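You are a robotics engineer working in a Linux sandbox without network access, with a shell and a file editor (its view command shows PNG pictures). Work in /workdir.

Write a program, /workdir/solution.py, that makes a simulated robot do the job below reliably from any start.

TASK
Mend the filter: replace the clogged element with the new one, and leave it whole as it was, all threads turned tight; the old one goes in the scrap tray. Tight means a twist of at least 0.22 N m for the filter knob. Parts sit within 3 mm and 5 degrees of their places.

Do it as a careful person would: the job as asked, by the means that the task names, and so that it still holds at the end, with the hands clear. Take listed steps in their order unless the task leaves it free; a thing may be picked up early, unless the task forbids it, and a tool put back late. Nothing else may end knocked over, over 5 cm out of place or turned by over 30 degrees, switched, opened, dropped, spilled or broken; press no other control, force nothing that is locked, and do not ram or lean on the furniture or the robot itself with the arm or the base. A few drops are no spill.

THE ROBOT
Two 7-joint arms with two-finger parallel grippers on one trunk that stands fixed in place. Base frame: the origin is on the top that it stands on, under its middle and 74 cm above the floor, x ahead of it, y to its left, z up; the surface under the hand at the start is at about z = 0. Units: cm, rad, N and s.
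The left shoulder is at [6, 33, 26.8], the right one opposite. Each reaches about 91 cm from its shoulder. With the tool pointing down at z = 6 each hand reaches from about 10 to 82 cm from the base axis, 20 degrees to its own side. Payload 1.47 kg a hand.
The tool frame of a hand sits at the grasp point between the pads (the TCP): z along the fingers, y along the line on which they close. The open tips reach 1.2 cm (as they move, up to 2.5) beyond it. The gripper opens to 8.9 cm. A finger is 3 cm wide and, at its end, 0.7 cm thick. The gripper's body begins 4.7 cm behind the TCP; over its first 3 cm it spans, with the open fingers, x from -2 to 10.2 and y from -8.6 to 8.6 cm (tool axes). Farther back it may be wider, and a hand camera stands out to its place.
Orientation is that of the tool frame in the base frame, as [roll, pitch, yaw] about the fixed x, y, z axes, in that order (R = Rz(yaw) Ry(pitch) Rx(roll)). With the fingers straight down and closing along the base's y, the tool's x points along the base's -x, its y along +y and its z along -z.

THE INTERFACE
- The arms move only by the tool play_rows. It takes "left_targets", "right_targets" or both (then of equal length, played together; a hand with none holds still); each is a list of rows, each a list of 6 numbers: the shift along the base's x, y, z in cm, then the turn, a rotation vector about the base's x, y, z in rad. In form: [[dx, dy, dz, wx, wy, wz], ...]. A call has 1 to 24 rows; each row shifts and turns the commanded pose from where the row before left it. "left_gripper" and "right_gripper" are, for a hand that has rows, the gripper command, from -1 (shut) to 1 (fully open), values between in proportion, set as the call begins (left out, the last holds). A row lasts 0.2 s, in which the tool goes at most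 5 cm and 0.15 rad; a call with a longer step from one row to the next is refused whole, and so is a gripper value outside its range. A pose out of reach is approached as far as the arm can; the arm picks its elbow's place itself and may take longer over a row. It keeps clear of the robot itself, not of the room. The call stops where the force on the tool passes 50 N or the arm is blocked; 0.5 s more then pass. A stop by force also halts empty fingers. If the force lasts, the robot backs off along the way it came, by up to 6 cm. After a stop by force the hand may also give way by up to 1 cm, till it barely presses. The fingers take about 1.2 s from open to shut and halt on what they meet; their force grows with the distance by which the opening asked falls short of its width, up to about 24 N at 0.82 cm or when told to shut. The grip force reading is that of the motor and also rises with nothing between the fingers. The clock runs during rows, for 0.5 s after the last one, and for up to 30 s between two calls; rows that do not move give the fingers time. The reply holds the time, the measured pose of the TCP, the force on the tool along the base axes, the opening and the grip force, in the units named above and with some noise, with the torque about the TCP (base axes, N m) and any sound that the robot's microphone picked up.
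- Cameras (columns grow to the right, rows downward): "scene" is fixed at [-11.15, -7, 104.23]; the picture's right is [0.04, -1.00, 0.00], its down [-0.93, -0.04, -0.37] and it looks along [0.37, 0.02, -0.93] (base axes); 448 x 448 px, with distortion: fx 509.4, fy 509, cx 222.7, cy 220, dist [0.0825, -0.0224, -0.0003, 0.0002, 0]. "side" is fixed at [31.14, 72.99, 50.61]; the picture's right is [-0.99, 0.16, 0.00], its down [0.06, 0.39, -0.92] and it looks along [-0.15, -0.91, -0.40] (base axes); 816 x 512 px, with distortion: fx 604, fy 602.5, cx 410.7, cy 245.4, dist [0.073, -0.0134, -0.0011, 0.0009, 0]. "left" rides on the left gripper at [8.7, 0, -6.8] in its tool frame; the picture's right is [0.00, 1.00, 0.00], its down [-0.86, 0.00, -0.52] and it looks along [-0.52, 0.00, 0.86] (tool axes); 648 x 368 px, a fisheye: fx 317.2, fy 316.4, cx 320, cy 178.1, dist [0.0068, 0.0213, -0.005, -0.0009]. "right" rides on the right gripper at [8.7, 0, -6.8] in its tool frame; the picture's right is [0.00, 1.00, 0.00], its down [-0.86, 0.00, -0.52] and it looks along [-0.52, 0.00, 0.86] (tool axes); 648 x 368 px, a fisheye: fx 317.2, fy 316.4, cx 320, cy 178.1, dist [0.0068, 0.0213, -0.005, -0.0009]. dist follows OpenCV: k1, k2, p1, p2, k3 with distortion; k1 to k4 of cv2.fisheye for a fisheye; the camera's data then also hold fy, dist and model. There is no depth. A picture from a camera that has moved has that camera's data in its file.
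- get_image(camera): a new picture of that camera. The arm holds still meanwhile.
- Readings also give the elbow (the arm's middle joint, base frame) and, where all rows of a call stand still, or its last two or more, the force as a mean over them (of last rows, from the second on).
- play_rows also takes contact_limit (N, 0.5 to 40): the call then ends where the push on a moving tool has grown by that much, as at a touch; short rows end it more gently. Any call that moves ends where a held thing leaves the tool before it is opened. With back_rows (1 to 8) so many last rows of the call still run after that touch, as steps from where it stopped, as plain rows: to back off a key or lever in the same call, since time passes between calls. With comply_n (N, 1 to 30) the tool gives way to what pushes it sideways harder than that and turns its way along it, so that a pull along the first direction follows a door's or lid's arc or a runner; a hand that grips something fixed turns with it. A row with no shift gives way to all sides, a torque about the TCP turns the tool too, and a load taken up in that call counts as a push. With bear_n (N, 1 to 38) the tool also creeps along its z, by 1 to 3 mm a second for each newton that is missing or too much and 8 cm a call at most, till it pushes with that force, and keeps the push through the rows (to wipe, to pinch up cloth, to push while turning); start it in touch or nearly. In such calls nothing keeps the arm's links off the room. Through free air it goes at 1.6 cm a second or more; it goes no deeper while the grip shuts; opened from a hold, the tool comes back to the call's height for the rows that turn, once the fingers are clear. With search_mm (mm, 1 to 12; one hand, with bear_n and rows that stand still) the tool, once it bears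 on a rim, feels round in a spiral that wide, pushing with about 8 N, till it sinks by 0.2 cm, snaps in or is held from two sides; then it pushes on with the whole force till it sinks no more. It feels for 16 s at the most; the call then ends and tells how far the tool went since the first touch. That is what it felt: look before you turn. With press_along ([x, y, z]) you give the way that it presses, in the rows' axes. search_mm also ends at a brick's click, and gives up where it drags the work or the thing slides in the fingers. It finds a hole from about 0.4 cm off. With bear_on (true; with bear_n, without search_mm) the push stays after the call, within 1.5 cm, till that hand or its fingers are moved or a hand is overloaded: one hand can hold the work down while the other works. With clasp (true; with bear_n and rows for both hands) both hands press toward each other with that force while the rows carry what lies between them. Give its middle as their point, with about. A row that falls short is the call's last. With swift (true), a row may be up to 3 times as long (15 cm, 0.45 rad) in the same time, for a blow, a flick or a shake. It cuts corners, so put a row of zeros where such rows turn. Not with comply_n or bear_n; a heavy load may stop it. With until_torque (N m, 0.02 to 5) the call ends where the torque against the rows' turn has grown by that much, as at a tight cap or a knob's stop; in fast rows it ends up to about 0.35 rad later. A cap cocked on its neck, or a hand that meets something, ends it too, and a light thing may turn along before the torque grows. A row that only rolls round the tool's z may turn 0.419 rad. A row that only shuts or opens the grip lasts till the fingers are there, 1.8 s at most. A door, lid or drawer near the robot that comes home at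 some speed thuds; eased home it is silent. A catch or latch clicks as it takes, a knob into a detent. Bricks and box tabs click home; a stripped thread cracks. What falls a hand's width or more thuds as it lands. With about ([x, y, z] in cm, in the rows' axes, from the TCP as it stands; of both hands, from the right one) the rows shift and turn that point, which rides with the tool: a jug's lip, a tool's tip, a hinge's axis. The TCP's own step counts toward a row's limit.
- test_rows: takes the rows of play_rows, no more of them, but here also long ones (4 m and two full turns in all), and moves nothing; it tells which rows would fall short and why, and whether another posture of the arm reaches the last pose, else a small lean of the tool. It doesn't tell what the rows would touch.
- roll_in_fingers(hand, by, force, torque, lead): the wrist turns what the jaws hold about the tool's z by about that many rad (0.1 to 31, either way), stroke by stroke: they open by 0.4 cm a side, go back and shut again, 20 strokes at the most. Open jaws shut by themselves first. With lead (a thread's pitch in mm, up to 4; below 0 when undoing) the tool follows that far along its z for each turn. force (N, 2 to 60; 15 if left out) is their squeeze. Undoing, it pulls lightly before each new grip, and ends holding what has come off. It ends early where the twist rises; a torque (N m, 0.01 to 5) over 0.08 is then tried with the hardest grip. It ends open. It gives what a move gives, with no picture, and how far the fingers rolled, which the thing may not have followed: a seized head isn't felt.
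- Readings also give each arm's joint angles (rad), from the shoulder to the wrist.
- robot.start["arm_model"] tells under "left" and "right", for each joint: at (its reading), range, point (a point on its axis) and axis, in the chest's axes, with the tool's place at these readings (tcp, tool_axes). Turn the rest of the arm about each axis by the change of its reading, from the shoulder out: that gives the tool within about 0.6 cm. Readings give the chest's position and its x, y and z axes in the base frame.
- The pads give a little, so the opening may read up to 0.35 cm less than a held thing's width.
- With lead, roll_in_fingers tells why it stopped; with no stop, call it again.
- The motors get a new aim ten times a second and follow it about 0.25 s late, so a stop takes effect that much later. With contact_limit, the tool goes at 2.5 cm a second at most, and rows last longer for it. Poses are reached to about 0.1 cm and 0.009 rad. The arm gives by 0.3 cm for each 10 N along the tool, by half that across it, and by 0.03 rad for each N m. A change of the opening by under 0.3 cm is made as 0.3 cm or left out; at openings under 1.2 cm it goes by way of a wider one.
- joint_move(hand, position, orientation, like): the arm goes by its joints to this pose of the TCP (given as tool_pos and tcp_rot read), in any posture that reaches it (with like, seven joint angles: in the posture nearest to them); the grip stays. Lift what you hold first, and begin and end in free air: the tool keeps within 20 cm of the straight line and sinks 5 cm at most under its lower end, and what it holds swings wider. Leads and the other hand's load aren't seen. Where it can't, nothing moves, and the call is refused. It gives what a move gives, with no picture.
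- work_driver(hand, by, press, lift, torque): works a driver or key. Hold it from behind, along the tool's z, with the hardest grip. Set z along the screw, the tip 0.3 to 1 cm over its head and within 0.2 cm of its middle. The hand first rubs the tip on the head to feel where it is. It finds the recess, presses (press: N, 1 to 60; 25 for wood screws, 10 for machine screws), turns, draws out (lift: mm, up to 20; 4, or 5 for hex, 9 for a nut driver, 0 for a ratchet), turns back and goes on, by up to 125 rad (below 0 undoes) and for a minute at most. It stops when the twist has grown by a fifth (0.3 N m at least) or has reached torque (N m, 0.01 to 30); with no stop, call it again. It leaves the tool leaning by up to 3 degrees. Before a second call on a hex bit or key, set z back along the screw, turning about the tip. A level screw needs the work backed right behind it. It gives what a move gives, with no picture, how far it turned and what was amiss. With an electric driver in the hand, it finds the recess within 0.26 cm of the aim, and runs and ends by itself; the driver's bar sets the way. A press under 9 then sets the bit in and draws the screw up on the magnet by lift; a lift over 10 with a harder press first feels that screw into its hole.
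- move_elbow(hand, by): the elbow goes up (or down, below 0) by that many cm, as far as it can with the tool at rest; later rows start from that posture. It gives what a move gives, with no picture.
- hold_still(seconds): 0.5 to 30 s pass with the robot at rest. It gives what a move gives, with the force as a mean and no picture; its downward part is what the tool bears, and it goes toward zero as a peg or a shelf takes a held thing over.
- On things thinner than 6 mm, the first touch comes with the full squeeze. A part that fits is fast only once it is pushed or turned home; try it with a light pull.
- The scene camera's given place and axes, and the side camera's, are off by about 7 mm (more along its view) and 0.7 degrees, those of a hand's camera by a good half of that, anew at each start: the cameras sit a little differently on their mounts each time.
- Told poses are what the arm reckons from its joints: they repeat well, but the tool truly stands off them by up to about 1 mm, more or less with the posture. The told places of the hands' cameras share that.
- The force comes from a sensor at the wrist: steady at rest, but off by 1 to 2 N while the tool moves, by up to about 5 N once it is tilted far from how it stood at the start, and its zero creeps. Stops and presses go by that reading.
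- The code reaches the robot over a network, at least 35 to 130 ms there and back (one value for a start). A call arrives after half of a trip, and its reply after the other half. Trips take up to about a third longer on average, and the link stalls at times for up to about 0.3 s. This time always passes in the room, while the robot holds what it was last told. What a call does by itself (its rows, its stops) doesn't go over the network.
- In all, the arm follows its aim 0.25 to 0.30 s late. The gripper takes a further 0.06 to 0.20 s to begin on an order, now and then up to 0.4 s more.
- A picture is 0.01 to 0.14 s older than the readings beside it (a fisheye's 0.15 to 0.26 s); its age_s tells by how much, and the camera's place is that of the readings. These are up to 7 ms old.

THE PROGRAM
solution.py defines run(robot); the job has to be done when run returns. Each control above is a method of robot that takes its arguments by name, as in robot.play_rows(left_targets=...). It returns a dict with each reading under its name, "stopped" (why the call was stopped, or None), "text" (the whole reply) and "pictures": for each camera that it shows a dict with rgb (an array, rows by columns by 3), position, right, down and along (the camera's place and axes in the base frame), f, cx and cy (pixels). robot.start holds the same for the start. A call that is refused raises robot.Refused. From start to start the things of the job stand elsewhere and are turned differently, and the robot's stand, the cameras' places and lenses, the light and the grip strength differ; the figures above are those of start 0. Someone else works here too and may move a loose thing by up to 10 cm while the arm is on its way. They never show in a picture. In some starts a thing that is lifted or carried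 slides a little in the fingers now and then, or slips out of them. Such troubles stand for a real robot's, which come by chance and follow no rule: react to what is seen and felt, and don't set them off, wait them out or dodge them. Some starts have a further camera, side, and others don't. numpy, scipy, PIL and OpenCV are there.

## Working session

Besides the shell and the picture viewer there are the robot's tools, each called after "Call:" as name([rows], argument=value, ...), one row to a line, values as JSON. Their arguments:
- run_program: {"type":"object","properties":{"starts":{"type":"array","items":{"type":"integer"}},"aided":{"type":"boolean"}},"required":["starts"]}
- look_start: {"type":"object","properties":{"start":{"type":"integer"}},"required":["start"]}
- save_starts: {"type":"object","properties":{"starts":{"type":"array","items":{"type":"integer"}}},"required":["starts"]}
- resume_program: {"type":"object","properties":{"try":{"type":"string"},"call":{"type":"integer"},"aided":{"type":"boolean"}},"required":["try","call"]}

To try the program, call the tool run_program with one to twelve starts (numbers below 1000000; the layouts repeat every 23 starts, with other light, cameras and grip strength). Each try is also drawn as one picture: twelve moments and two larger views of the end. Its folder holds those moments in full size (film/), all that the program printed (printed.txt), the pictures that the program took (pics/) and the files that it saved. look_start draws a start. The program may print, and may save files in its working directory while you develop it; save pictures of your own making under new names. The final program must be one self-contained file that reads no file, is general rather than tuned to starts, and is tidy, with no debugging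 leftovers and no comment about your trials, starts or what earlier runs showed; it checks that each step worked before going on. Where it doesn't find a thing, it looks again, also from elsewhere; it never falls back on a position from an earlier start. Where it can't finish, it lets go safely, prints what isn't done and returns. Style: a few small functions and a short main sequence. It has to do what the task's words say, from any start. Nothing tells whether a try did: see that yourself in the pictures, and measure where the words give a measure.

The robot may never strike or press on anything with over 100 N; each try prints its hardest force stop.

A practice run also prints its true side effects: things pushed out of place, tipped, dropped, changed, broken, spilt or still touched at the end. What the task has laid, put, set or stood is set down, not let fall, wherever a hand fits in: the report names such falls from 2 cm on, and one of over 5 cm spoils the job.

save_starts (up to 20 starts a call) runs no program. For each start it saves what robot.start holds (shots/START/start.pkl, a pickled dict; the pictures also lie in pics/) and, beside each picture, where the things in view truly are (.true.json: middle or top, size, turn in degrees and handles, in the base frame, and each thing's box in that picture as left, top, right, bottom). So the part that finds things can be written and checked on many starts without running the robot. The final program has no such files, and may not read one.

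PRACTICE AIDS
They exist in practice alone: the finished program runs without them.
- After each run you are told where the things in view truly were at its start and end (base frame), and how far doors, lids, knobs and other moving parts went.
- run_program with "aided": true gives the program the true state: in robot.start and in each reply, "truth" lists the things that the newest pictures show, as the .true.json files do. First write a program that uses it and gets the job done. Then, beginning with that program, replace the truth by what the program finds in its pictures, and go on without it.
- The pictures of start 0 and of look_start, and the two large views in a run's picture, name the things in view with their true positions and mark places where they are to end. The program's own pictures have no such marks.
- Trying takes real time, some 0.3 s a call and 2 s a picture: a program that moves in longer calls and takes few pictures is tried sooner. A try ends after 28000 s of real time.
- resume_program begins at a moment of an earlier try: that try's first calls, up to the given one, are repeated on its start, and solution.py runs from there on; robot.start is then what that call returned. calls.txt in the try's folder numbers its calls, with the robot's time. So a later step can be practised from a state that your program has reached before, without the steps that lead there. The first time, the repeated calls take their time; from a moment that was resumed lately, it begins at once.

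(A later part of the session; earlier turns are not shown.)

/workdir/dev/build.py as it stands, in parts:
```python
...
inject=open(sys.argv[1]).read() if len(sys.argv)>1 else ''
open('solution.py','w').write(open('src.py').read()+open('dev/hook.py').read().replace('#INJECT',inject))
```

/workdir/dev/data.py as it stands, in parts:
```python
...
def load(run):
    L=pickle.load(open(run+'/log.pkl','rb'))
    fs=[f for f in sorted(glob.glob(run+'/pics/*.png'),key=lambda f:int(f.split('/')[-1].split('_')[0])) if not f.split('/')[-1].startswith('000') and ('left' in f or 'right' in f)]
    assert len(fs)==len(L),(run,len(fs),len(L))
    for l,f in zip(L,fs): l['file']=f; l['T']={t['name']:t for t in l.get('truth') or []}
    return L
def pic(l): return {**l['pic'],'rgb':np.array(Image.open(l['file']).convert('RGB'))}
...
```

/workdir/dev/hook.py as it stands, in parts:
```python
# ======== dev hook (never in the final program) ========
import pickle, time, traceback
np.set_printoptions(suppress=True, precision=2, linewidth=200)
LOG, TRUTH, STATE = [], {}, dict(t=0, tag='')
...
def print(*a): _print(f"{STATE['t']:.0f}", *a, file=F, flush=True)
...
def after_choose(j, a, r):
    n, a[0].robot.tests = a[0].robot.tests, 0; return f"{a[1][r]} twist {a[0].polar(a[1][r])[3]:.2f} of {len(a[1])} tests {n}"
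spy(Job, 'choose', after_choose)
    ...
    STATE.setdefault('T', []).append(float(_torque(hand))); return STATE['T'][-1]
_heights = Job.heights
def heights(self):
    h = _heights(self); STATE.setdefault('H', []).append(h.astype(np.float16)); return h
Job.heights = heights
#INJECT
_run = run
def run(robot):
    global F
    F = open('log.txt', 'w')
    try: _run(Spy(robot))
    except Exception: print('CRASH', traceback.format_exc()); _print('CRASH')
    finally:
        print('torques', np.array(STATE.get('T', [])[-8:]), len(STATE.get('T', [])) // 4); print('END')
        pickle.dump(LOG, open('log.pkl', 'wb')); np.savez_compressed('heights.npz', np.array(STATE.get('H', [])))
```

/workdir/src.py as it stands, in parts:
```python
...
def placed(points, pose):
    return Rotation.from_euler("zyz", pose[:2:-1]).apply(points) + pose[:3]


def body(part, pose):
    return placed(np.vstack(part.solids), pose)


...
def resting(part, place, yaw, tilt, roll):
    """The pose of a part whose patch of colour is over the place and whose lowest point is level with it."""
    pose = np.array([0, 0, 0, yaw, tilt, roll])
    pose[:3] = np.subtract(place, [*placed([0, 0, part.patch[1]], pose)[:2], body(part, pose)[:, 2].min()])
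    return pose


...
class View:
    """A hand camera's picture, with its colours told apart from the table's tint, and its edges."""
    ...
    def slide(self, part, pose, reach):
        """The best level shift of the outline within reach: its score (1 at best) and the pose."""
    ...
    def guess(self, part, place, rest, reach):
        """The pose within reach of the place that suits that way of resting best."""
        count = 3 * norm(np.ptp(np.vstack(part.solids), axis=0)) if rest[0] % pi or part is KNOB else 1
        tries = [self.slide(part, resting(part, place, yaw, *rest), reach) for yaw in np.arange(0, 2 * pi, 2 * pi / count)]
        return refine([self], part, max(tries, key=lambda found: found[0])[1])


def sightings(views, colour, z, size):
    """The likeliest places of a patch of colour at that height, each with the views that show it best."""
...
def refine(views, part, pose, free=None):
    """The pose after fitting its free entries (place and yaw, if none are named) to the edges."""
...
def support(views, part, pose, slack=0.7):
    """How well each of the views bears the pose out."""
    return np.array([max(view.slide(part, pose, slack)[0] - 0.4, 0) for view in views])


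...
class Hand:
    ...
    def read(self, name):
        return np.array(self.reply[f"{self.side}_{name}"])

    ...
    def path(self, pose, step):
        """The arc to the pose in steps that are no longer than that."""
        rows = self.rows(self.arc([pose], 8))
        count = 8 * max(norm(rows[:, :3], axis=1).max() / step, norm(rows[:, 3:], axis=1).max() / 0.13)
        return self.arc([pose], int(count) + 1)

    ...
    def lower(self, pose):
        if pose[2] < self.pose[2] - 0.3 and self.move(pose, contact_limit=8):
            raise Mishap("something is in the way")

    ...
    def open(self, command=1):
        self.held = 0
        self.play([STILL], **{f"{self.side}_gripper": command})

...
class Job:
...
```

```bash
cd /workdir && ls dev; cat dev/data.py; cat dev/ev7.py; cat dev/t5.py; cat dev/hmap.py; cat dev/lg.py
```

```text
anom.py
bare.py
bare2.py
base.py
build.py
c_el.pkl
c_hood.pkl
c_knob.pkl
c_plate.pkl
cal.pkl
cases.pkl
cases.py
col.py
col2.py
crops.py
data.py
dbg1.py
dbg2.py
dbg3.py
drops.py
ev1.py
ev2.py
ev3.py
ev3_0.pkl
ev3_1.pkl
ev3r.py
ev4.py
ev5.py
ev6.py
ev7.py
ev8.py
ev9.py
f0.py
f1.py
f2.out
f2.py
geo.py
geo2.py
hm2.py
hmap.py
hook.py
inj_drop.py
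lg.py
lib0.py
masks.py
mont.py
over.py
own.pkl
rights.py
sol_022.py
src_v1.py
src_v2.py
src_v3.py
src_v4.py
src_v5.py
src_v6.py
t1.py
t2.py
t3.py
t4.py
t5.py
vis.py
vis_a.py
import pickle,glob,numpy as np
from PIL import Image
def load(run):
    L=pickle.load(open(run+'/log.pkl','rb'))
    fs=[f for f in sorted(glob.glob(run+'/pics/*.png'),key=lambda f:int(f.split('/')[-1].split('_')[0])) if not f.split('/')[-1].startswith('000') and ('left' in f or 'right' in f)]
    assert len(fs)==len(L),(run,len(fs),len(L))
    for l,f in zip(L,fs): l['file']=f; l['T']={t['name']:t for t in l.get('truth') or []}
    return L
def pic(l): return {**l['pic'],'rgb':np.array(Image.open(l['file']).convert('RGB'))}
RUNS=[r for r in sorted(glob.glob('runs/01[345]_*')) if r not in('runs/014_start6',)]
# usage: ev7.py module [part]   module has find(views, part, seat) -> (pose, info)
import sys,importlib,time; sys.path[:0]=['.','dev']
from data import *
from multiprocessing import Pool
M=importlib.import_module(sys.argv[1]); np.set_printoptions(suppress=True,precision=1,linewidth=200)
C=pickle.load(open('dev/cases.pkl','rb')); P={p.name:p for p in (M.KNOB,M.HOOD,M.PLATE,M.NEW,M.OLD)}
sel=sys.argv[2] if len(sys.argv)>2 else ''
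idx=[int(i) for i in sel.split(',')] if sel[:1].isdigit() else [i for i,c in enumerate(C) if sel in c['part'] and len(c['views'])>=5]
def f(i):
    c=C[i]; part=P[c['part']]; t=time.process_time(); views=[M.View(pic(l),*c['cal']) for l in c['views']]
    pose,info=M.find(views,part,np.array([*c['axis'],part.seat,0,0,0.]))
    b=M.body(part,pose); mid=(b.min(0)+b.max(0))/2; T=c['truth']; d=np.linalg.norm(mid[:2]-T['centre'][:2]); tilt=np.degrees(pose[4]); tt=T['tilt']
    if 'element' in part.name: tilt,tt=min(tilt,180-tilt),min(tt,180-tt)
    ok=d<1.3 and abs(tilt-tt)<21
    return ok,part.name,tt>2,f"{i} {c['run'][5:]} {part.name} {np.array(T['centre'])-[*c['axis'],0]} t{T['tilt']} -> d {d:.1f} t{tilt:.0f} {info}",time.process_time()-t,d
with Pool(2) as p: R=p.map(f,idx,1)
for r in R:
    if not r[0] or sel[:1].isdigit(): print(r[3])
import collections; S=collections.defaultdict(list)
for r in R: S[r[1],r[2]].append(r)
print('; '.join(f"{k[0]}{' odd' if k[1] else ''} {sum(r[0] for r in v)}/{len(v)}" for k,v in sorted(S.items())), f"| cpu {np.mean([r[4] for r in R]):.1f} max {max(r[4] for r in R):.0f} err {np.mean([r[5] for r in R if r[0]]):.2f}")
# search on the cases of a run in which the part is on the filter
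import sys; sys.path[:0]=['.','dev']
from data import *
import src as S, itertools, time
from multiprocessing import Pool
np.set_printoptions(suppress=True,precision=2)
NAMES={'knob':'filter knob','hood':'filter hood','plate':'hold-down plate','new element':'new element','old element':'clogged element'}
P={p.name:p for p in (S.KNOB,S.HOOD,S.PLATE,S.NEW,S.OLD)}
def f(run):
    L=load(run); cal={l['side']:l['cal'] for l in L if 'cal' in l}; out=[]; axis=np.array(L[0]['T']['filter knob']['centre'][:2]); seen=set()
    for tag,g in itertools.groupby(L,lambda l:l['tag']):
        g=list(g)[:6]
        if not tag.startswith('search '): continue
        part=P[tag[7:]]; T=[l['T'][NAMES[part.name]] for l in g if NAMES[part.name] in l['T']]
        if not T or np.linalg.norm(T[-1]['centre'][:2]-axis)>3 or (part.name,T[-1]['tilt']) in seen: continue
        seen.add((part.name,T[-1]['tilt']))
        j=S.Job.__new__(S.Job); j.axis=axis; j.wing=0; j.sought=[]; views=[S.View(pic(l),*cal[l['side']]) for l in g]; j.survey=lambda h:views
        t=time.time(); p=j.search(None,part); b=S.body(part,p)
        print(run[5:],part.name,p,(b.min(0)+b.max(0))/2,T[-1]['centre'],T[-1]['tilt'],S.support(views,part,p),f'{time.time()-t:.0f}s',flush=True)
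with Pool(2) as p: p.map(f,sorted(glob.glob('runs/%s_*'%sys.argv[1])),1)
import sys,numpy as np,cv2
from PIL import Image
out=sys.argv[1]; ims=[]
for a in sys.argv[2:]:
    r,_,i=a.partition('@'); H=np.load(r+'/heights.npz')['arr_0'].astype(float); h=H[int(i or 0)]
    im=cv2.applyColorMap((np.sqrt(h/30)*255).astype(np.uint8),cv2.COLORMAP_VIRIDIS)[::-1,::-1,::-1]
    im=cv2.resize(np.ascontiguousarray(im),None,fx=2,fy=2,interpolation=cv2.INTER_NEAREST)
    for x in range(0,71,10):
        for y in range(-60,61,10):
            cv2.circle(im,(int((70-y)*4),int((75-x)*4)),2 if x==0 or y==0 else 1,(255,255,255),-1)
    cv2.putText(im,a,(2,12),0,0.4,(255,0,0)); ims.append(im)
while len(ims)%2: ims.append(ims[0]*0)
Image.fromarray(np.vstack([np.hstack(ims[i:i+2]) for i in range(0,len(ims),2)])).save(out)
import sys,re
run,a,b=sys.argv[1],float(sys.argv[2]),float(sys.argv[3])
for l in open(f'runs/{run}/log.txt'):
    m=re.match(r'(\d+) ',l)
    if m and a<=int(m[1])<=b and 'heard' not in l: print(re.sub(r' +',' ',re.sub(r'cpu \S+|np.float64| of \d+ tests|approached as far as the arm can: ','',l.rstrip()))[:190])
```

```bash
cd /workdir && cat > dev/t6.py <<'EOF'
# final refinement of search: flat against free
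import sys; sys.path[:0]=['.','dev']
from data import *
import src as S, itertools, time
from multiprocessing import Pool
from itertools import compress
np.set_printoptions(suppress=True,precision=2)
NAMES={'knob':'filter knob','hood':'filter hood','plate':'hold-down plate','new element':'new element','old element':'clogged element'}
P={p.name:p for p in (S.KNOB,S.HOOD,S.PLATE,S.NEW,S.OLD)}
def f(run):
    try: L=load(run)
    except Exception: return []
    cal={l['side']:l['cal'] for l in L if 'cal' in l}; out=[]; axis=np.array(L[0]['T']['filter knob']['centre'][:2]); seen=set()
    for tag,g in itertools.groupby(L,lambda l:l['tag']):
        g=list(g)[:6]
        if not tag.startswith('search '): continue
        part=P[tag[7:]]; T=[l['T'][NAMES[part.name]] for l in g if NAMES[part.name] in l['T']]
        if not T: continue
        T=T[-1]; c=np.array(T['centre']); key=(part.name,T['tilt']//3,*(c[:2]//6))
        if np.linalg.norm(c[:2]-axis)<3 or c[2]<0 or T['tilt']<3 or key in seen: continue
        seen.add(key)
        views=[S.View(pic(l),*cal[l['side']]) for l in g]; cands=[]
        for rest in [(0,0),*part.rests]:
            z=S.placed([0,0,part.patch[1]],S.resting(part,(0,0,0),0,*rest))[2]
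            cands+=[view.guess(part,(*place,0),rest,2.5) for place,view in S.sightings(views,part.colour,z,part.patch[0]) if np.linalg.norm(place-c[:2])<6]
        if not cands: continue
        pose=max(cands,key=lambda p:S.support(views,part,p).sum()); vs=[*compress(views,S.support(views,part,pose))]
        A=S.refine(vs,part,pose); B=S.refine(vs,part,pose,pose[4]%np.pi and [0,1,2,3,4])
        out.append(dict(run=run,t=g[0]['t'],part=part.name,T=T,axis=axis,A=A,B=B,n=len(vs),sa=[v.slide(part,A,0.7)[0] for v in vs],sb=[v.slide(part,B,0.7)[0] for v in vs],sa0=[v.slide(part,A,0)[0] for v in vs],sb0=[v.slide(part,B,0)[0] for v in vs]))
    return out
with Pool(2) as p: R=sum(p.map(f,sorted(glob.glob('runs/02[57]_*')),1),[])
pickle.dump(R,open('dev/t6.pkl','wb'))
EOF
cat > dev/t6r.py <<'EOF'
import sys,pickle; sys.path[:0]=['.','dev']
import numpy as np, src as S
P={p.name:p for p in (S.KNOB,S.HOOD,S.PLATE,S.NEW,S.OLD)}
for r in sorted(pickle.load(open('dev/t6.pkl','rb')),key=lambda r:(r['part'],r['T']['tilt'])):
    part=P[r['part']]; o=f"{r['run'][5:]} {r['t']:.0f} {r['part'][:5]} t{r['T']['tilt']} z{r['T']['centre'][2]} n{r['n']}"
    if np.allclose(r['A'],r['B']) : continue
    for k in 'AB':
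        b=S.body(part,r[k]); m=(b.min(0)+b.max(0))/2; s=np.array(r['s'+k.lower()])
        o+=f" |{k} d{np.linalg.norm(m[:2]-r['T']['centre'][:2]):.1f} t{np.degrees(r[k][4]):.0f} low{b[:,2].min():.1f} s{np.maximum(s-.4,0).sum():.2f}"
    print(o)
EOF
time python dev/t6.py; python dev/t6r.py
```

```text
025_start32 384 hood t9 z5.2 n5 |A d0.7 t17 low0.0 s1.04 |B d0.1 t10 low0.1 s1.53
025_start28 475 hood t10 z5.2 n5 |A d0.7 t17 low0.0 s1.88 |B d0.3 t11 low-0.0 s2.35
025_start23 1465 hood t90 z4.1 n5 |A d0.4 t90 low0.0 s1.41 |B d0.4 t90 low-0.2 s1.40
025_start23 1560 hood t90 z4.1 n6 |A d0.7 t90 low0.0 s1.95 |B d0.8 t90 low-0.1 s1.94
025_start24 434 hood t90 z4.2 n3 |A d1.3 t90 low0.0 s0.72 |B d1.3 t91 low-0.3 s0.75
025_start25 1347 hood t90 z4.2 n6 |A d0.2 t90 low0.0 s1.63 |B d0.2 t91 low-0.0 s1.57
025_start28 408 hood t90 z4.2 n6 |A d0.2 t90 low-0.0 s1.89 |B d0.2 t89 low-0.2 s2.10
025_start29 1809 hood t90 z4.2 n4 |A d0.2 t90 low0.0 s0.93 |B d0.3 t92 low-0.1 s0.88
025_start29 2000 hood t90 z4.2 n3 |A d0.1 t90 low0.0 s1.28 |B d0.1 t89 low-0.1 s1.28
025_start30 1344 hood t90 z4.1 n6 |A d0.1 t90 low0.0 s1.78 |B d0.1 t90 low-0.1 s1.73
025_start30 2560 hood t90 z4.2 n6 |A d1.1 t90 low0.0 s2.00 |B d1.0 t88 low0.1 s1.99
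025_start30 2669 hood t90 z4.1 n6 |A d0.4 t90 low-0.0 s1.84 |B d0.4 t91 low-0.0 s1.87
025_start31 961 hood t90 z4.1 n5 |A d1.0 t90 low0.0 s1.44 |B d1.0 t92 low-0.4 s1.43
025_start31 2770 hood t90 z4.1 n6 |A d0.1 t90 low0.0 s1.70 |B d0.1 t89 low-0.3 s1.69
025_start32 1621 hood t90 z4.1 n5 |A d0.2 t90 low0.0 s1.88 |B d0.2 t91 low0.1 s2.00
025_start32 1742 hood t90 z4.2 n6 |A d1.0 t90 low0.0 s1.58 |B d0.9 t92 low0.4 s1.58
025_start33 650 hood t90 z4.1 n6 |A d0.1 t90 low0.0 s2.46 |B d0.0 t90 low-0.4 s2.50
025_start33 894 hood t90 z4.2 n4 |A d0.5 t90 low0.0 s1.15 |B d0.6 t91 low-0.8 s1.22
027_start38 994 hood t90 z4.1 n6 |A d0.5 t90 low-0.0 s2.07 |B d0.1 t92 low-0.8 s2.28
027_start39 612 hood t90 z4.2 n6 |A d0.2 t90 low0.0 s1.54 |B d0.1 t88 low-0.2 s1.50
027_start39 813 hood t90 z4.2 n6 |A d0.1 t90 low-0.0 s2.11 |B d0.1 t89 low-0.2 s2.11
027_start39 866 hood t90 z4.1 n6 |A d0.4 t90 low0.0 s2.15 |B d0.5 t90 low-0.3 s2.30
027_start39 966 hood t90 z4.1 n6 |A d0.9 t90 low0.0 s1.56 |B d1.0 t90 low-0.3 s1.68
027_start39 2672 hood t90 z4.2 n5 |A d0.9 t90 low0.0 s1.52 |B d1.0 t90 low-0.3 s1.54
027_start39 2808 hood t90 z4.2 n4 |A d0.1 t90 low0.0 s0.68 |B d0.2 t91 low-0.3 s0.67
027_start40 1385 hood t90 z4.2 n5 |A d0.3 t90 low-0.0 s1.11 |B d0.4 t91 low-0.1 s1.22
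027_start44 337 hood t90 z4.2 n5 |A d1.1 t90 low0.0 s0.77 |B d1.1 t88 low-0.2 s0.73
027_start44 1961 hood t90 z4.2 n3 |A d3.9 t140 low0.0 s0.67 |B d3.0 t138 low-0.9 s0.70
025_start25 1270 hood t148 z4.7 n5 |A d0.8 t140 low0.0 s0.98 |B d0.7 t150 low0.2 s1.18
025_start26 381 hood t148 z4.7 n5 |A d0.5 t140 low0.0 s0.80 |B d0.6 t148 low-0.2 s1.14
025_start28 340 hood t148 z4.7 n5 |A d0.6 t140 low0.0 s1.02 |B d0.5 t147 low0.0 s1.24
025_start31 2581 hood t148 z4.7 n2 |A d0.4 t140 low-0.0 s0.33 |B d0.4 t142 low0.4 s0.30
025_start31 2648 hood t148 z4.7 n5 |A d0.3 t140 low0.0 s1.04 |B d0.6 t148 low-0.1 s1.73
025_start32 1550 hood t148 z4.7 n5 |A d0.6 t140 low0.0 s0.77 |B d0.6 t148 low0.2 s1.33
025_start33 766 hood t148 z4.7 n5 |A d0.2 t140 low0.0 s1.44 |B d0.3 t148 low-0.3 s1.96
027_start38 2103 hood t148 z4.7 n4 |A d0.5 t140 low0.0 s1.00 |B d0.7 t147 low-0.6 s1.28
027_start44 1858 hood t148 z4.7 n6 |A d0.6 t140 low0.0 s1.44 |B d0.6 t150 low-0.2 s2.04
027_start35 1389 hood t152 z4.8 n3 |A d0.9 t140 low0.0 s0.55 |B d0.9 t150 low-0.4 s0.82
025_start24 2703 knob t90 z2.2 n6 |A d0.1 t90 low0.0 s2.95 |B d0.1 t92 low-0.3 s3.03
025_start25 1750 knob t90 z2.2 n6 |A d0.1 t90 low0.0 s2.72 |B d0.2 t90 low0.1 s2.72
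025_start23 314 knob t102 z0.9 n6 |A d0.4 t102 low-0.0 s2.81 |B d0.4 t106 low-0.2 s2.86
025_start23 1792 knob t102 z0.9 n6 |A d0.1 t102 low0.0 s2.76 |B d0.1 t99 low-0.1 s2.83
025_start23 1953 knob t102 z0.9 n5 |A d0.3 t102 low-0.0 s2.33 |B d0.2 t94 low-0.3 s2.21
025_start23 2084 knob t102 z0.9 n5 |A d0.1 t102 low0.0 s2.48 |B d0.1 t101 low-0.2 s2.47
025_start23 2155 knob t102 z0.9 n6 |A d0.4 t102 low-0.0 s2.70 |B d0.4 t106 low-0.1 s2.65
025_start23 2305 knob t102 z0.9 n5 |A d0.3 t102 low-0.0 s2.02 |B d0.4 t97 low-0.2 s1.85
025_start24 2440 knob t102 z0.9 n6 |A d0.5 t102 low-0.0 s2.75 |B d0.5 t101 low-0.2 s2.78
025_start24 2516 knob t102 z0.9 n6 |A d0.3 t102 low-0.0 s2.67 |B d0.3 t107 low-0.2 s2.73
025_start24 2580 knob t102 z0.9 n6 |A d0.7 t102 low-0.0 s2.67 |B d0.9 t110 low-0.4 s2.77
025_start26 1866 knob t102 z0.9 n4 |A d0.2 t102 low0.0 s1.09 |B d0.2 t94 low-0.1 s1.14
025_start26 1938 knob t102 z0.9 n5 |A d0.4 t102 low-0.0 s2.10 |B d0.4 t96 low-0.1 s2.09
025_start26 1995 knob t102 z0.9 n6 |A d0.5 t102 low0.0 s2.94 |B d0.5 t110 low-0.2 s2.80
025_start26 2482 knob t102 z0.9 n6 |A d0.3 t102 low0.0 s2.89 |B d0.3 t103 low0.1 s2.82
025_start26 2602 knob t102 z0.9 n6 |A d0.4 t102 low0.0 s2.60 |B d0.5 t106 low-0.1 s2.64
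025_start26 2872 knob t102 z0.9 n5 |A d0.2 t102 low0.0 s2.46 |B d0.2 t110 low-0.1 s2.41
025_start27 2566 knob t102 z0.9 n6 |A d0.2 t102 low-0.0 s2.86 |B d0.2 t114 low-0.1 s2.81
025_start27 2731 knob t102 z0.9 n6 |A d0.1 t102 low-0.0 s2.98 |B d0.1 t101 low0.1 s2.99
025_start28 1954 knob t102 z0.9 n6 |A d0.6 t102 low-0.0 s2.85 |B d0.6 t104 low0.1 s2.86
025_start28 2115 knob t102 z0.9 n5 |A d0.3 t102 low0.0 s2.49 |B d0.3 t103 low0.1 s2.43
025_start28 2230 knob t102 z0.9 n5 |A d0.3 t102 low0.0 s2.16 |B d0.3 t105 low-0.1 s2.17
025_start28 2345 knob t102 z0.9 n6 |A d0.4 t102 low0.0 s2.71 |B d0.4 t104 low0.1 s2.70
025_start28 2472 knob t102 z0.9 n6 |A d0.5 t102 low0.0 s2.27 |B d0.5 t109 low0.1 s2.31
025_start29 2216 knob t102 z0.9 n5 |A d0.2 t102 low0.0 s2.01 |B d0.2 t107 low-0.1 s2.08
025_start30 207 knob t102 z0.9 n6 |A d0.3 t102 low0.0 s2.68 |B d0.3 t91 low0.0 s2.51
025_start30 339 knob t102 z0.9 n6 |A d0.4 t102 low-0.0 s2.59 |B d0.4 t112 low-0.0 s2.68
025_start30 581 knob t102 z0.9 n6 |A d0.1 t102 low0.0 s2.90 |B d0.1 t110 low0.1 s2.91
025_start30 1039 knob t102 z0.9 n6 |A d0.3 t102 low0.0 s2.75 |B d0.3 t106 low0.1 s2.78
025_start30 2954 knob t102 z0.9 n5 |A d0.2 t102 low0.0 s2.38 |B d0.2 t88 low-0.1 s2.20
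025_start30 3160 knob t102 z0.9 n5 |A d0.2 t102 low0.0 s2.34 |B d0.2 t98 low-0.1 s2.38
025_start31 2914 knob t102 z0.9 n6 |A d0.6 t102 low-0.0 s2.88 |B d0.6 t106 low-0.1 s2.80
025_start31 2988 knob t102 z0.9 n6 |A d0.1 t102 low0.0 s2.88 |B d0.1 t107 low-0.1 s2.91
025_start31 3105 knob t102 z0.9 n5 |A d0.1 t102 low0.0 s2.48 |B d0.1 t102 low-0.1 s2.42
025_start31 3314 knob t102 z0.9 n6 |A d0.5 t102 low-0.0 s2.49 |B d0.5 t106 low-0.2 s2.53
025_start33 2444 knob t102 z0.9 n5 |A d0.1 t102 low0.0 s1.88 |B d0.2 t105 low-0.2 s1.99
025_start33 2507 knob t102 z0.9 n6 |A d0.5 t102 low-0.0 s2.67 |B d0.5 t101 low-0.2 s2.62
025_start33 2630 knob t102 z0.9 n6 |A d0.3 t102 low0.0 s2.84 |B d0.4 t99 low-0.3 s2.75
025_start33 2930 knob t102 z0.9 n5 |A d0.7 t102 low0.0 s1.48 |B d0.6 t109 low-0.2 s1.51
025_start33 2987 knob t102 z0.9 n5 |A d0.3 t102 low0.0 s1.07 |B d0.3 t106 low-0.4 s1.21
025_start34 1842 knob t102 z0.9 n5 |A d0.5 t102 low-0.0 s2.01 |B d0.4 t98 low-0.3 s2.01
025_start34 1903 knob t102 z0.9 n6 |A d0.4 t102 low-0.0 s2.78 |B d0.4 t105 low-0.1 s2.87
025_start34 1977 knob t102 z0.9 n6 |A d0.2 t102 low-0.0 s2.89 |B d0.2 t102 low-0.1 s2.87
025_start34 2268 knob t102 z0.9 n6 |A d0.3 t102 low0.0 s2.61 |B d0.3 t103 low-0.1 s2.68
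027_start36 2091 knob t102 z0.9 n5 |A d0.1 t102 low0.0 s2.45 |B d0.1 t99 low0.0 s2.42
027_start36 2201 knob t102 z0.9 n6 |A d0.2 t102 low0.0 s2.92 |B d0.2 t101 low0.0 s2.93
027_start36 2369 knob t102 z0.9 n5 |A d0.4 t102 low0.0 s2.24 |B d0.4 t102 low0.0 s2.24
027_start37 2861 knob t102 z0.9 n5 |A d0.3 t102 low0.0 s2.25 |B d0.3 t101 low-0.2 s2.30
027_start37 2948 knob t102 z0.9 n5 |A d1.0 t102 low0.0 s2.14 |B d0.4 t104 low-0.8 s2.06
027_start37 3031 knob t102 z0.9 n2 |A d0.5 t102 low0.0 s0.94 |B d0.6 t101 low-0.9 s0.93
027_start38 218 knob t102 z0.9 n6 |A d0.7 t102 low-0.0 s2.13 |B d0.7 t106 low-0.7 s2.91
027_start38 286 knob t102 z0.9 n6 |A d0.4 t102 low-0.0 s2.36 |B d0.4 t101 low-0.8 s2.37
027_start38 354 knob t102 z0.9 n6 |A d0.3 t102 low0.0 s2.59 |B d0.4 t103 low-0.9 s2.73
027_start38 538 knob t102 z0.9 n6 |A d0.2 t102 low-0.0 s2.60 |B d0.5 t99 low-0.9 s2.71
027_start38 2577 knob t102 z0.9 n3 |A d0.3 t102 low-0.0 s1.27 |B d0.5 t97 low-0.7 s1.19
027_start38 2751 knob t102 z0.9 n6 |A d0.4 t102 low0.0 s2.36 |B d0.4 t104 low-0.8 s2.56
027_start38 3007 knob t102 z0.9 n6 |A d0.9 t102 low0.0 s2.33 |B d0.6 t109 low-0.7 s2.48
027_start39 209 knob t102 z0.9 n6 |A d0.3 t102 low-0.0 s2.55 |B d0.3 t107 low-0.2 s2.57
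027_start39 273 knob t102 z0.9 n6 |A d0.4 t102 low0.0 s2.78 |B d0.3 t104 low-0.4 s2.96
027_start39 346 knob t102 z0.9 n5 |A d0.1 t102 low0.0 s2.22 |B d0.3 t114 low-0.6 s2.15
027_start40 253 knob t102 z0.9 n5 |A d0.2 t102 low0.0 s1.90 |B d0.2 t95 low-0.5 s1.91
027_start40 330 knob t102 z0.9 n5 |A d0.2 t102 low0.0 s2.47 |B d0.6 t108 low-0.6 s2.35
027_start40 374 knob t102 z0.9 n5 |A d0.1 t102 low0.0 s2.31 |B d0.6 t105 low-0.4 s2.44
027_start40 1940 knob t102 z0.9 n5 |A d0.2 t102 low-0.0 s1.93 |B d0.2 t107 low-0.2 s1.91
027_start43 2661 knob t102 z0.9 n5 |A d0.7 t102 low0.0 s2.27 |B d0.7 t103 low0.1 s2.30
027_start43 2739 knob t102 z0.9 n6 |A d0.3 t102 low0.0 s2.97 |B d0.3 t101 low0.0 s2.96
025_start24 3524 knob t180 z1.5 n4 |A d7.2 t46 low-0.0 s0.40 |B d6.9 t46 low1.1 s0.52
025_start30 3282 knob t180 z1.5 n3 |A d0.8 t90 low0.0 s0.49 |B d1.2 t106 low-0.2 s0.41
025_start31 1991 new e t15 z3.3 n6 |A d0.1 t17 low0.0 s2.78 |B d0.2 t14 low-0.1 s2.75
025_start23 1015 new e t90 z2.8 n6 |A d0.1 t90 low-0.0 s2.23 |B d0.1 t92 low0.0 s2.27
025_start23 1115 new e t90 z2.8 n5 |A d0.1 t90 low-0.0 s2.29 |B d0.1 t92 low-0.2 s2.21
025_start25 981 new e t90 z2.8 n5 |A d0.3 t90 low0.0 s2.35 |B d0.3 t90 low0.0 s2.35
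025_start26 942 new e t90 z2.8 n5 |A d0.3 t90 low0.0 s1.99 |B d0.4 t89 low-0.1 s1.97
025_start26 1030 new e t90 z2.8 n6 |A d0.2 t90 low0.0 s2.74 |B d0.3 t90 low0.3 s2.77
025_start29 848 new e t90 z2.8 n6 |A d0.0 t90 low0.0 s1.73 |B d0.2 t85 low-0.4 s1.71
025_start29 1039 new e t90 z2.8 n6 |A d0.1 t90 low0.0 s1.92 |B d0.1 t90 low-0.1 s1.93
025_start29 1075 new e t90 z2.8 n6 |A d0.1 t90 low-0.0 s2.76 |B d0.1 t90 low-0.2 s2.68
025_start30 2083 new e t90 z2.7 n6 |A d0.1 t90 low-0.0 s1.91 |B d0.2 t91 low-0.2 s1.95
025_start31 1777 new e t90 z2.8 n6 |A d0.1 t90 low0.0 s2.42 |B d0.1 t89 low-0.2 s2.38
025_start31 1832 new e t90 z2.8 n6 |A d0.1 t90 low0.0 s2.74 |B d0.1 t90 low-0.1 s2.71
025_start31 2086 new e t90 z2.8 n5 |A d0.1 t90 low0.0 s1.98 |B d0.1 t89 low-0.1 s1.99
025_start32 818 new e t90 z2.8 n6 |A d0.2 t90 low-0.0 s1.74 |B d0.1 t90 low0.3 s1.81
025_start32 968 new e t90 z2.8 n4 |A d0.2 t90 low0.0 s1.40 |B d0.1 t90 low0.2 s1.52
025_start32 1040 new e t90 z2.8 n6 |A d0.2 t90 low0.0 s1.97 |B d0.2 t91 low0.2 s1.96
025_start33 1437 new e t90 z2.8 n4 |A d0.5 t90 low-0.0 s1.79 |B d0.3 t86 low-0.6 s1.74
025_start33 1576 new e t90 z2.8 n6 |A d0.3 t90 low-0.0 s3.01 |B d0.3 t88 low-0.3 s2.98
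027_start35 1031 new e t90 z2.8 n6 |A d0.1 t90 low0.0 s2.97 |B d0.1 t91 low-0.0 s2.95
027_start37 1314 new e t90 z2.8 n5 |A d0.2 t90 low0.0 s2.03 |B d0.2 t89 low-0.1 s2.02
027_start37 1406 new e t90 z2.7 n6 |A d0.3 t90 low0.0 s2.98 |B d0.2 t91 low-0.4 s2.92
027_start37 1491 new e t90 z2.8 n5 |A d0.4 t90 low-0.0 s2.61 |B d0.1 t91 low-0.6 s2.60
025_start24 1478 new e t98 z3.1 n5 |A d0.5 t90 low-0.0 s1.72 |B d0.2 t82 low-0.1 s1.98
025_start25 925 new e t100 z3.1 n4 |A d0.5 t90 low0.0 s1.32 |B d0.5 t86 low-0.3 s1.22
025_start30 1856 old e t90 z2.8 n6 |A d0.1 t90 low-0.0 s2.81 |B d0.2 t91 low-0.5 s2.84
025_start33 1322 old e t90 z3.2 n6 |A d0.1 t90 low-0.0 s2.90 |B d0.1 t91 low0.1 s2.87
027_start38 1528 old e t90 z3.2 n6 |A d0.1 t90 low0.0 s2.90 |B d0.1 t91 low0.1 s2.90
025_start24 746 plate t15 z1.4 n5 |A d0.3 t20 low-0.0 s1.74 |B d0.2 t15 low-0.2 s1.74
025_start31 1218 plate t17 z1.5 n6 |A d0.2 t20 low-0.0 s2.70 |B d0.3 t17 low-0.1 s2.88
025_start27 1491 plate t31 z2.1 n5 |A d0.6 t20 low0.0 s1.71 |B d0.5 t30 low-0.0 s1.82
025_start27 1200 plate t33 z2.0 n5 |A d0.5 t20 low0.0 s1.58 |B d0.4 t30 low-0.1 s1.85
025_start27 637 plate t37 z2.1 n6 |A d0.3 t141 low0.0 s1.50 |B d0.4 t145 low-0.3 s1.56
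025_start32 1256 plate t106 z2.3 n1 |A d7.7 t20 low0.0 s0.25 |B d5.9 t19 low-2.6 s0.31
025_start29 1245 plate t139 z1.3 n5 |A d0.5 t141 low0.0 s1.68 |B d0.5 t138 low-0.2 s1.80
027_start35 566 plate t156 z1.2 n5 |A d0.3 t20 low-0.0 s1.72 |B d0.3 t24 low0.2 s1.82
025_start34 579 plate t158 z1.2 n4 |A d0.3 t141 low0.0 s1.58 |B d0.3 t157 low-0.0 s1.81
real	6m52.439s
user	12m26.337s
sys	0m3.543s
```

```bash
cd /workdir && python dev/lg.py 027_start39 760 900 | grep -v "carry z"; echo; python dev/lg.py 027_start39 1160 1290; echo; python dev/lg.py 027_start41 1200 1420
```

```text
760 confirm hood [46.59 33.01 9.05 0. 3.14 0. ] shift [-0.17 0.11 0. ] truth [46.7, 33.0, 4.6] yaw -103.0 tilt 179
767 confirm hood [46.62 33.02 9.05 0. 3.14 0. ] shift [0.03 0.01 0. ] truth [46.7, 33.0, 4.6] yaw -103.0 tilt 179
770 take hood lean -1.05 held 8.29 at [46.61 33.04 9.35 2.74 0.5 ]
770 choose [28. 46. 10.25 4.71 -1.05] twist -2.10 1
800 touch True z 4.21 to 1.50
806 >> ['left hand out of reach, row 1']
829 search hood [27.92 45.64 3.97 4.72 1.56 0. ] mid [27.93 41.13 4.01] truth [27.9, 41.2, 4.2] yaw 0.0 tilt 90 
829 choose [27.95 35.59 5.39 4.72 -0.5 ] twist -1.68 9
844 confirm hood [27.72 45.66 3.97 4.72 1.56 0. ] shift [-0.19 0.02 0.01] truth [27.9, 41.2, 4.2] yaw 0.0 tilt 90
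852 confirm hood [27.87 45.8 3.97 4.72 1.56 0. ] shift [ 0.15 0.14 -0.01] truth [27.9, 41.2, 4.2] yaw 0.0 tilt 90
855 >> ['stopped in row 1 (left hand): the held thing left the tool; the commanded pose is now the measured one']
855 The hood: it slipped out of the fingers.
857 >> ['left hand out of reach, row 1']
884 search hood [30.3 46.43 3.92 4.36 1.58 0. ] mid [29.08 42.6 3.9 ] truth [28.8, 42.2, 4.1] yaw -20.0 tilt 90 
884 choose [26.82 37. 5.17 7.5 0.5 ] twist 1.03 7
893 confirm hood [30.27 46.22 3.92 4.36 1.58 0. ] shift [-0.02 -0.21 0. ] truth [28.8, 42.2, 4.1] yaw -20.0 tilt 90

1164 DROP plate at [29.28 5.2 18.23 -1.04 -0.01]
1165 The plate: dropped on purpose.
1166 >> ['left hand out of reach, row 1']
1189 search plate [32.83 8.99 1.6 0. 3.14 0. ] mid [32.83 8.99 0.8 ] truth [32.9, 9.1, 0.8] yaw 85.0 tilt 180 
1189 choose [32.83 8.99 2.9 0.79 0. ] twist 1.52 8
1199 confirm plate [32.83 8.99 1.6 0. 3.14 0. ] shift [0.01 0. 0. ] truth [32.9, 9.1, 0.8] yaw 85.0 tilt 180
1207 confirm plate [32.83 9.06 1.6 0. 3.14 0. ] shift [-0.01 0.07 0. ] truth [32.9, 9.1, 0.8] yaw 85.0 tilt 180
1210 take plate lean -1.35 held 5.37 at [32.75 8.96 2.9 0.79 -0.01]
1210 choose [28. 46. 2.9 1.57 -1.35] twist 1.04 1
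1214 carry z [ 9 8 5 5 5 5 6 9 12 14 14 14 14 14 14 14 13 13 10 9 7 5 5 5]
1218 >> ['stops so far: 1, the hardest at 54 N', 'stopped in row 21 (left hand): the force on the tool passed its limit at 54 N (the readings are from after the']
1218 The plate: stopped in row 21 (left hand): the force on the tool passed its limit at 54 N (the readings are from after the stop); the commanded pose is now the measured one.
1220 >> ['left hand out of reach, row 1']
1225 choose [28. 22. 2.9 4.71 -1.35] twist -1.11 3
1226 carry z [21 21 21 21 21 21 21 21 21 21 21 21 21 21 21 21 21 21 21 21 21 21 21 21 21]
1234 >> ['left hand out of reach, row 1']
1244 >> ['the left wrist leant on something, up to 57 N', 'hardest press of base, trunk or arm so far: 56 N', 'stops so far: 2, the hardest at 54 N', 'stopped in row 5 (left hand): the arm w
1244 The plate: something is in the way.
1246 >> ['the left wrist leant on something, up to 7 N']
1252 >> ['the left wrist leant on something, up to 5 N']
1254 choose [36. 68. 2.9 1.57 -1.35] twist 0.71 11
1256 carry z [21 21 21 21 21 21 21 21 21 21 21 21 21 21 21 21 21 21 21 21 21 21 21 21 21 21 21 21 21 21 21 21 21]
1274 >> ['the left wrist leant on something, up to 22 N']
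1276 >> ['the left wrist leant on something, up to 59 N', 'hardest press of base, trunk or arm so far: 59 N', 'stops so far: 3, the hardest at 54 N', 'stopped in row 8 (left hand): the arm w
1276 touch True z 7.70 to 1.50

1204 confirm new element [16.01 68.31 0. 0. 0. 0. ] shift [-0.1 -0.05 0. ] truth [16.1, 68.3, 2.8] yaw -53.0 tilt 0
1207 take new element True held 5.48 at [16.04 68.34 5.45 1.38 -0. ]
1207 choose [27.33 10.11 8.8 5.3 0. ] twist -0.16 1
1211 DROP new element at [30.52 58.55 16.34 0.83 0. ]
1212 The new element: dropped on purpose.
1214 >> ['left hand out of reach, row 1']
1236 search new element [30.86 64.57 2.17 4.72 1.55 0. ] mid [30.89 61.82 2.23] truth [30.8, 61.2, 2.8] yaw -2.0 tilt 90 
1236 choose [30.9 60.97 3.55 7.87 -0.5 ] twist 0.74 8
1240 confirm new element [30.88 64.2 2.17 4.67 1.55 0. ] shift [ 0.02 -0.37 -0.06] truth [30.8, 61.2, 2.8] yaw -2.0 tilt 90
1249 The new element: something is in the way.
1252 >> ['left hand out of reach, row 1']
1276 search new element [28.92 10.34 6.09 1.23 0.55 0. ] mid [29.4 11.7 8.43] truth [30.8, 61.2, 2.8] yaw -2.0 tilt 90
1276 choose [29.87 13.02 10.69 7.32 0. ] twist 1.73 7
1281 confirm new element [28.2 10.74 6.09 1.01 0.55 0. ] shift [-0.72 0.4 -0.22] truth [30.8, 61.2, 2.8] yaw -2.0 tilt 90
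1287 The new element: it is no longer where it was.
1288 >> ['left hand out of reach, row 1']
1309 search new element [30.88 64.07 2.81 4.69 1.57 0. ] mid [30.81 61.32 2.81] truth [30.8, 61.2, 2.8] yaw -2.0 tilt 90
1309 choose [30.79 60.47 4.11 4.69 -0.5 ] twist -2.43 7
1318 confirm new element [30.93 63.85 2.81 4.67 1.57 0. ] shift [ 0.05 -0.22 -0.02] truth [30.8, 61.2, 2.8] yaw -2.0 tilt 90
1327 The new element: it is no longer where it was.
1328 >> ['left hand out of reach, row 1']
1352 search new element [29.49 9.35 3.85 1.16 0.2 0. ] mid [29.71 9.85 6.55] truth [30.8, 61.2, 2.8] yaw -2.0 tilt 90
1352 choose [27.33 10.11 8.8 6.07 0. ] twist 0.61 7
1366 The new element: the fingers missed it.
1368 >> ['left hand out of reach, row 1']
1392 search new element [27.74 7.56 4.21 0.38 0.37 0. ] mid [28.66 7.94 6.77] truth [30.8, 61.2, 2.8] yaw -2.0 tilt 90 
1392 choose [29.56 8.3 9.24 2.15 0. ] twist 2.96 9
1401 confirm new element [26.24 9.05 4.21 0.23 0.37 0. ] shift [-1.5 1.49 -0.15] truth [30.8, 61.2, 2.8] yaw -2.0 tilt 90
1408 The new element: it is no longer where it was.
1410 >> ['left hand out of reach, row 1']
```

```bash
cd /workdir && python dev/hmap.py v/a.png runs/027_start39@3 runs/027_start43@3 runs/027_start38@3 runs/027_start37@3 runs/027_start36@3 runs/027_start40@3
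```

```text
bash: 26138 Killed                     python dev/hmap.py v/a.png runs/027_start39@3 runs/027_start43@3 runs/027_start38@3 runs/027_start37@3 runs/027_start36@3 runs/027_start40@3
```

View /workdir/v/a.png

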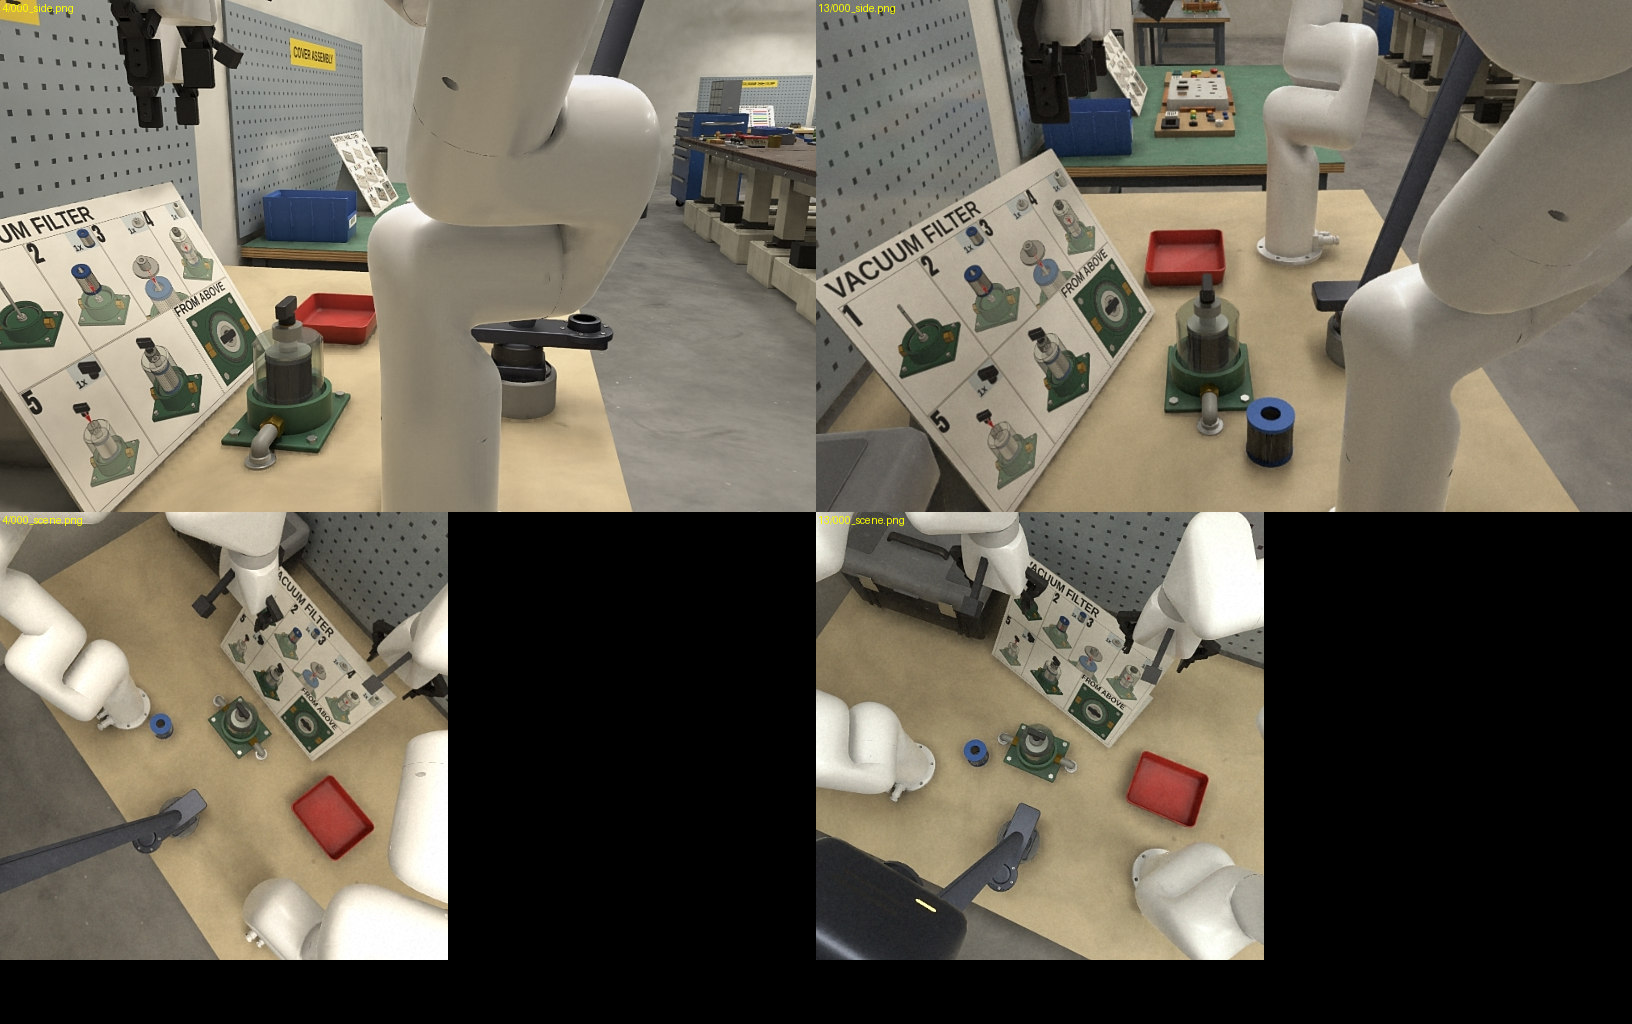

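```bash
cd /workdir && python - <<'EOF'
import re
s=open('dev/hook.py').read()
s=s.replace("""_heights = Job.heights
def heights(self):
    h = _heights(self); STATE.setdefault('H', []).append(h.astype(np.float16)); return h
Job.heights = heights
""","")
s=s.replace("""    n, a[0].robot.tests""","""    STATE.setdefault('H', []).append(j.heights().astype(np.float16)); n, a[0].robot.tests""")
s=s.replace("print('END')","print('END', resource.getrusage(resource.RUSAGE_SELF).ru_maxrss // 1000, 'MB')").replace("import pickle, time, traceback","import pickle, resource, time, traceback")
open('dev/hook.py','w').write(s)
s=open('dev/hmap.py').read()
s=s.replace("H=np.load(r+'/heights.npz')['arr_0'].astype(float); h=H[int(i or 0)]","f=__import__('zipfile').ZipFile(r+'/heights.npz').open('arr_0.npy'); f.read(128+int(i or 0)*170*280*2); h=np.frombuffer(f.read(170*280*2),np.float16).reshape(170,280).astype(float)")
open('dev/hmap.py','w').write(s)
EOF
python dev/hmap.py v/a.png runs/027_start39@12 runs/027_start43@12 runs/027_start38@12 runs/027_start37@12 runs/027_start36@12 runs/027_start40@12
```

```text
(no output)
```

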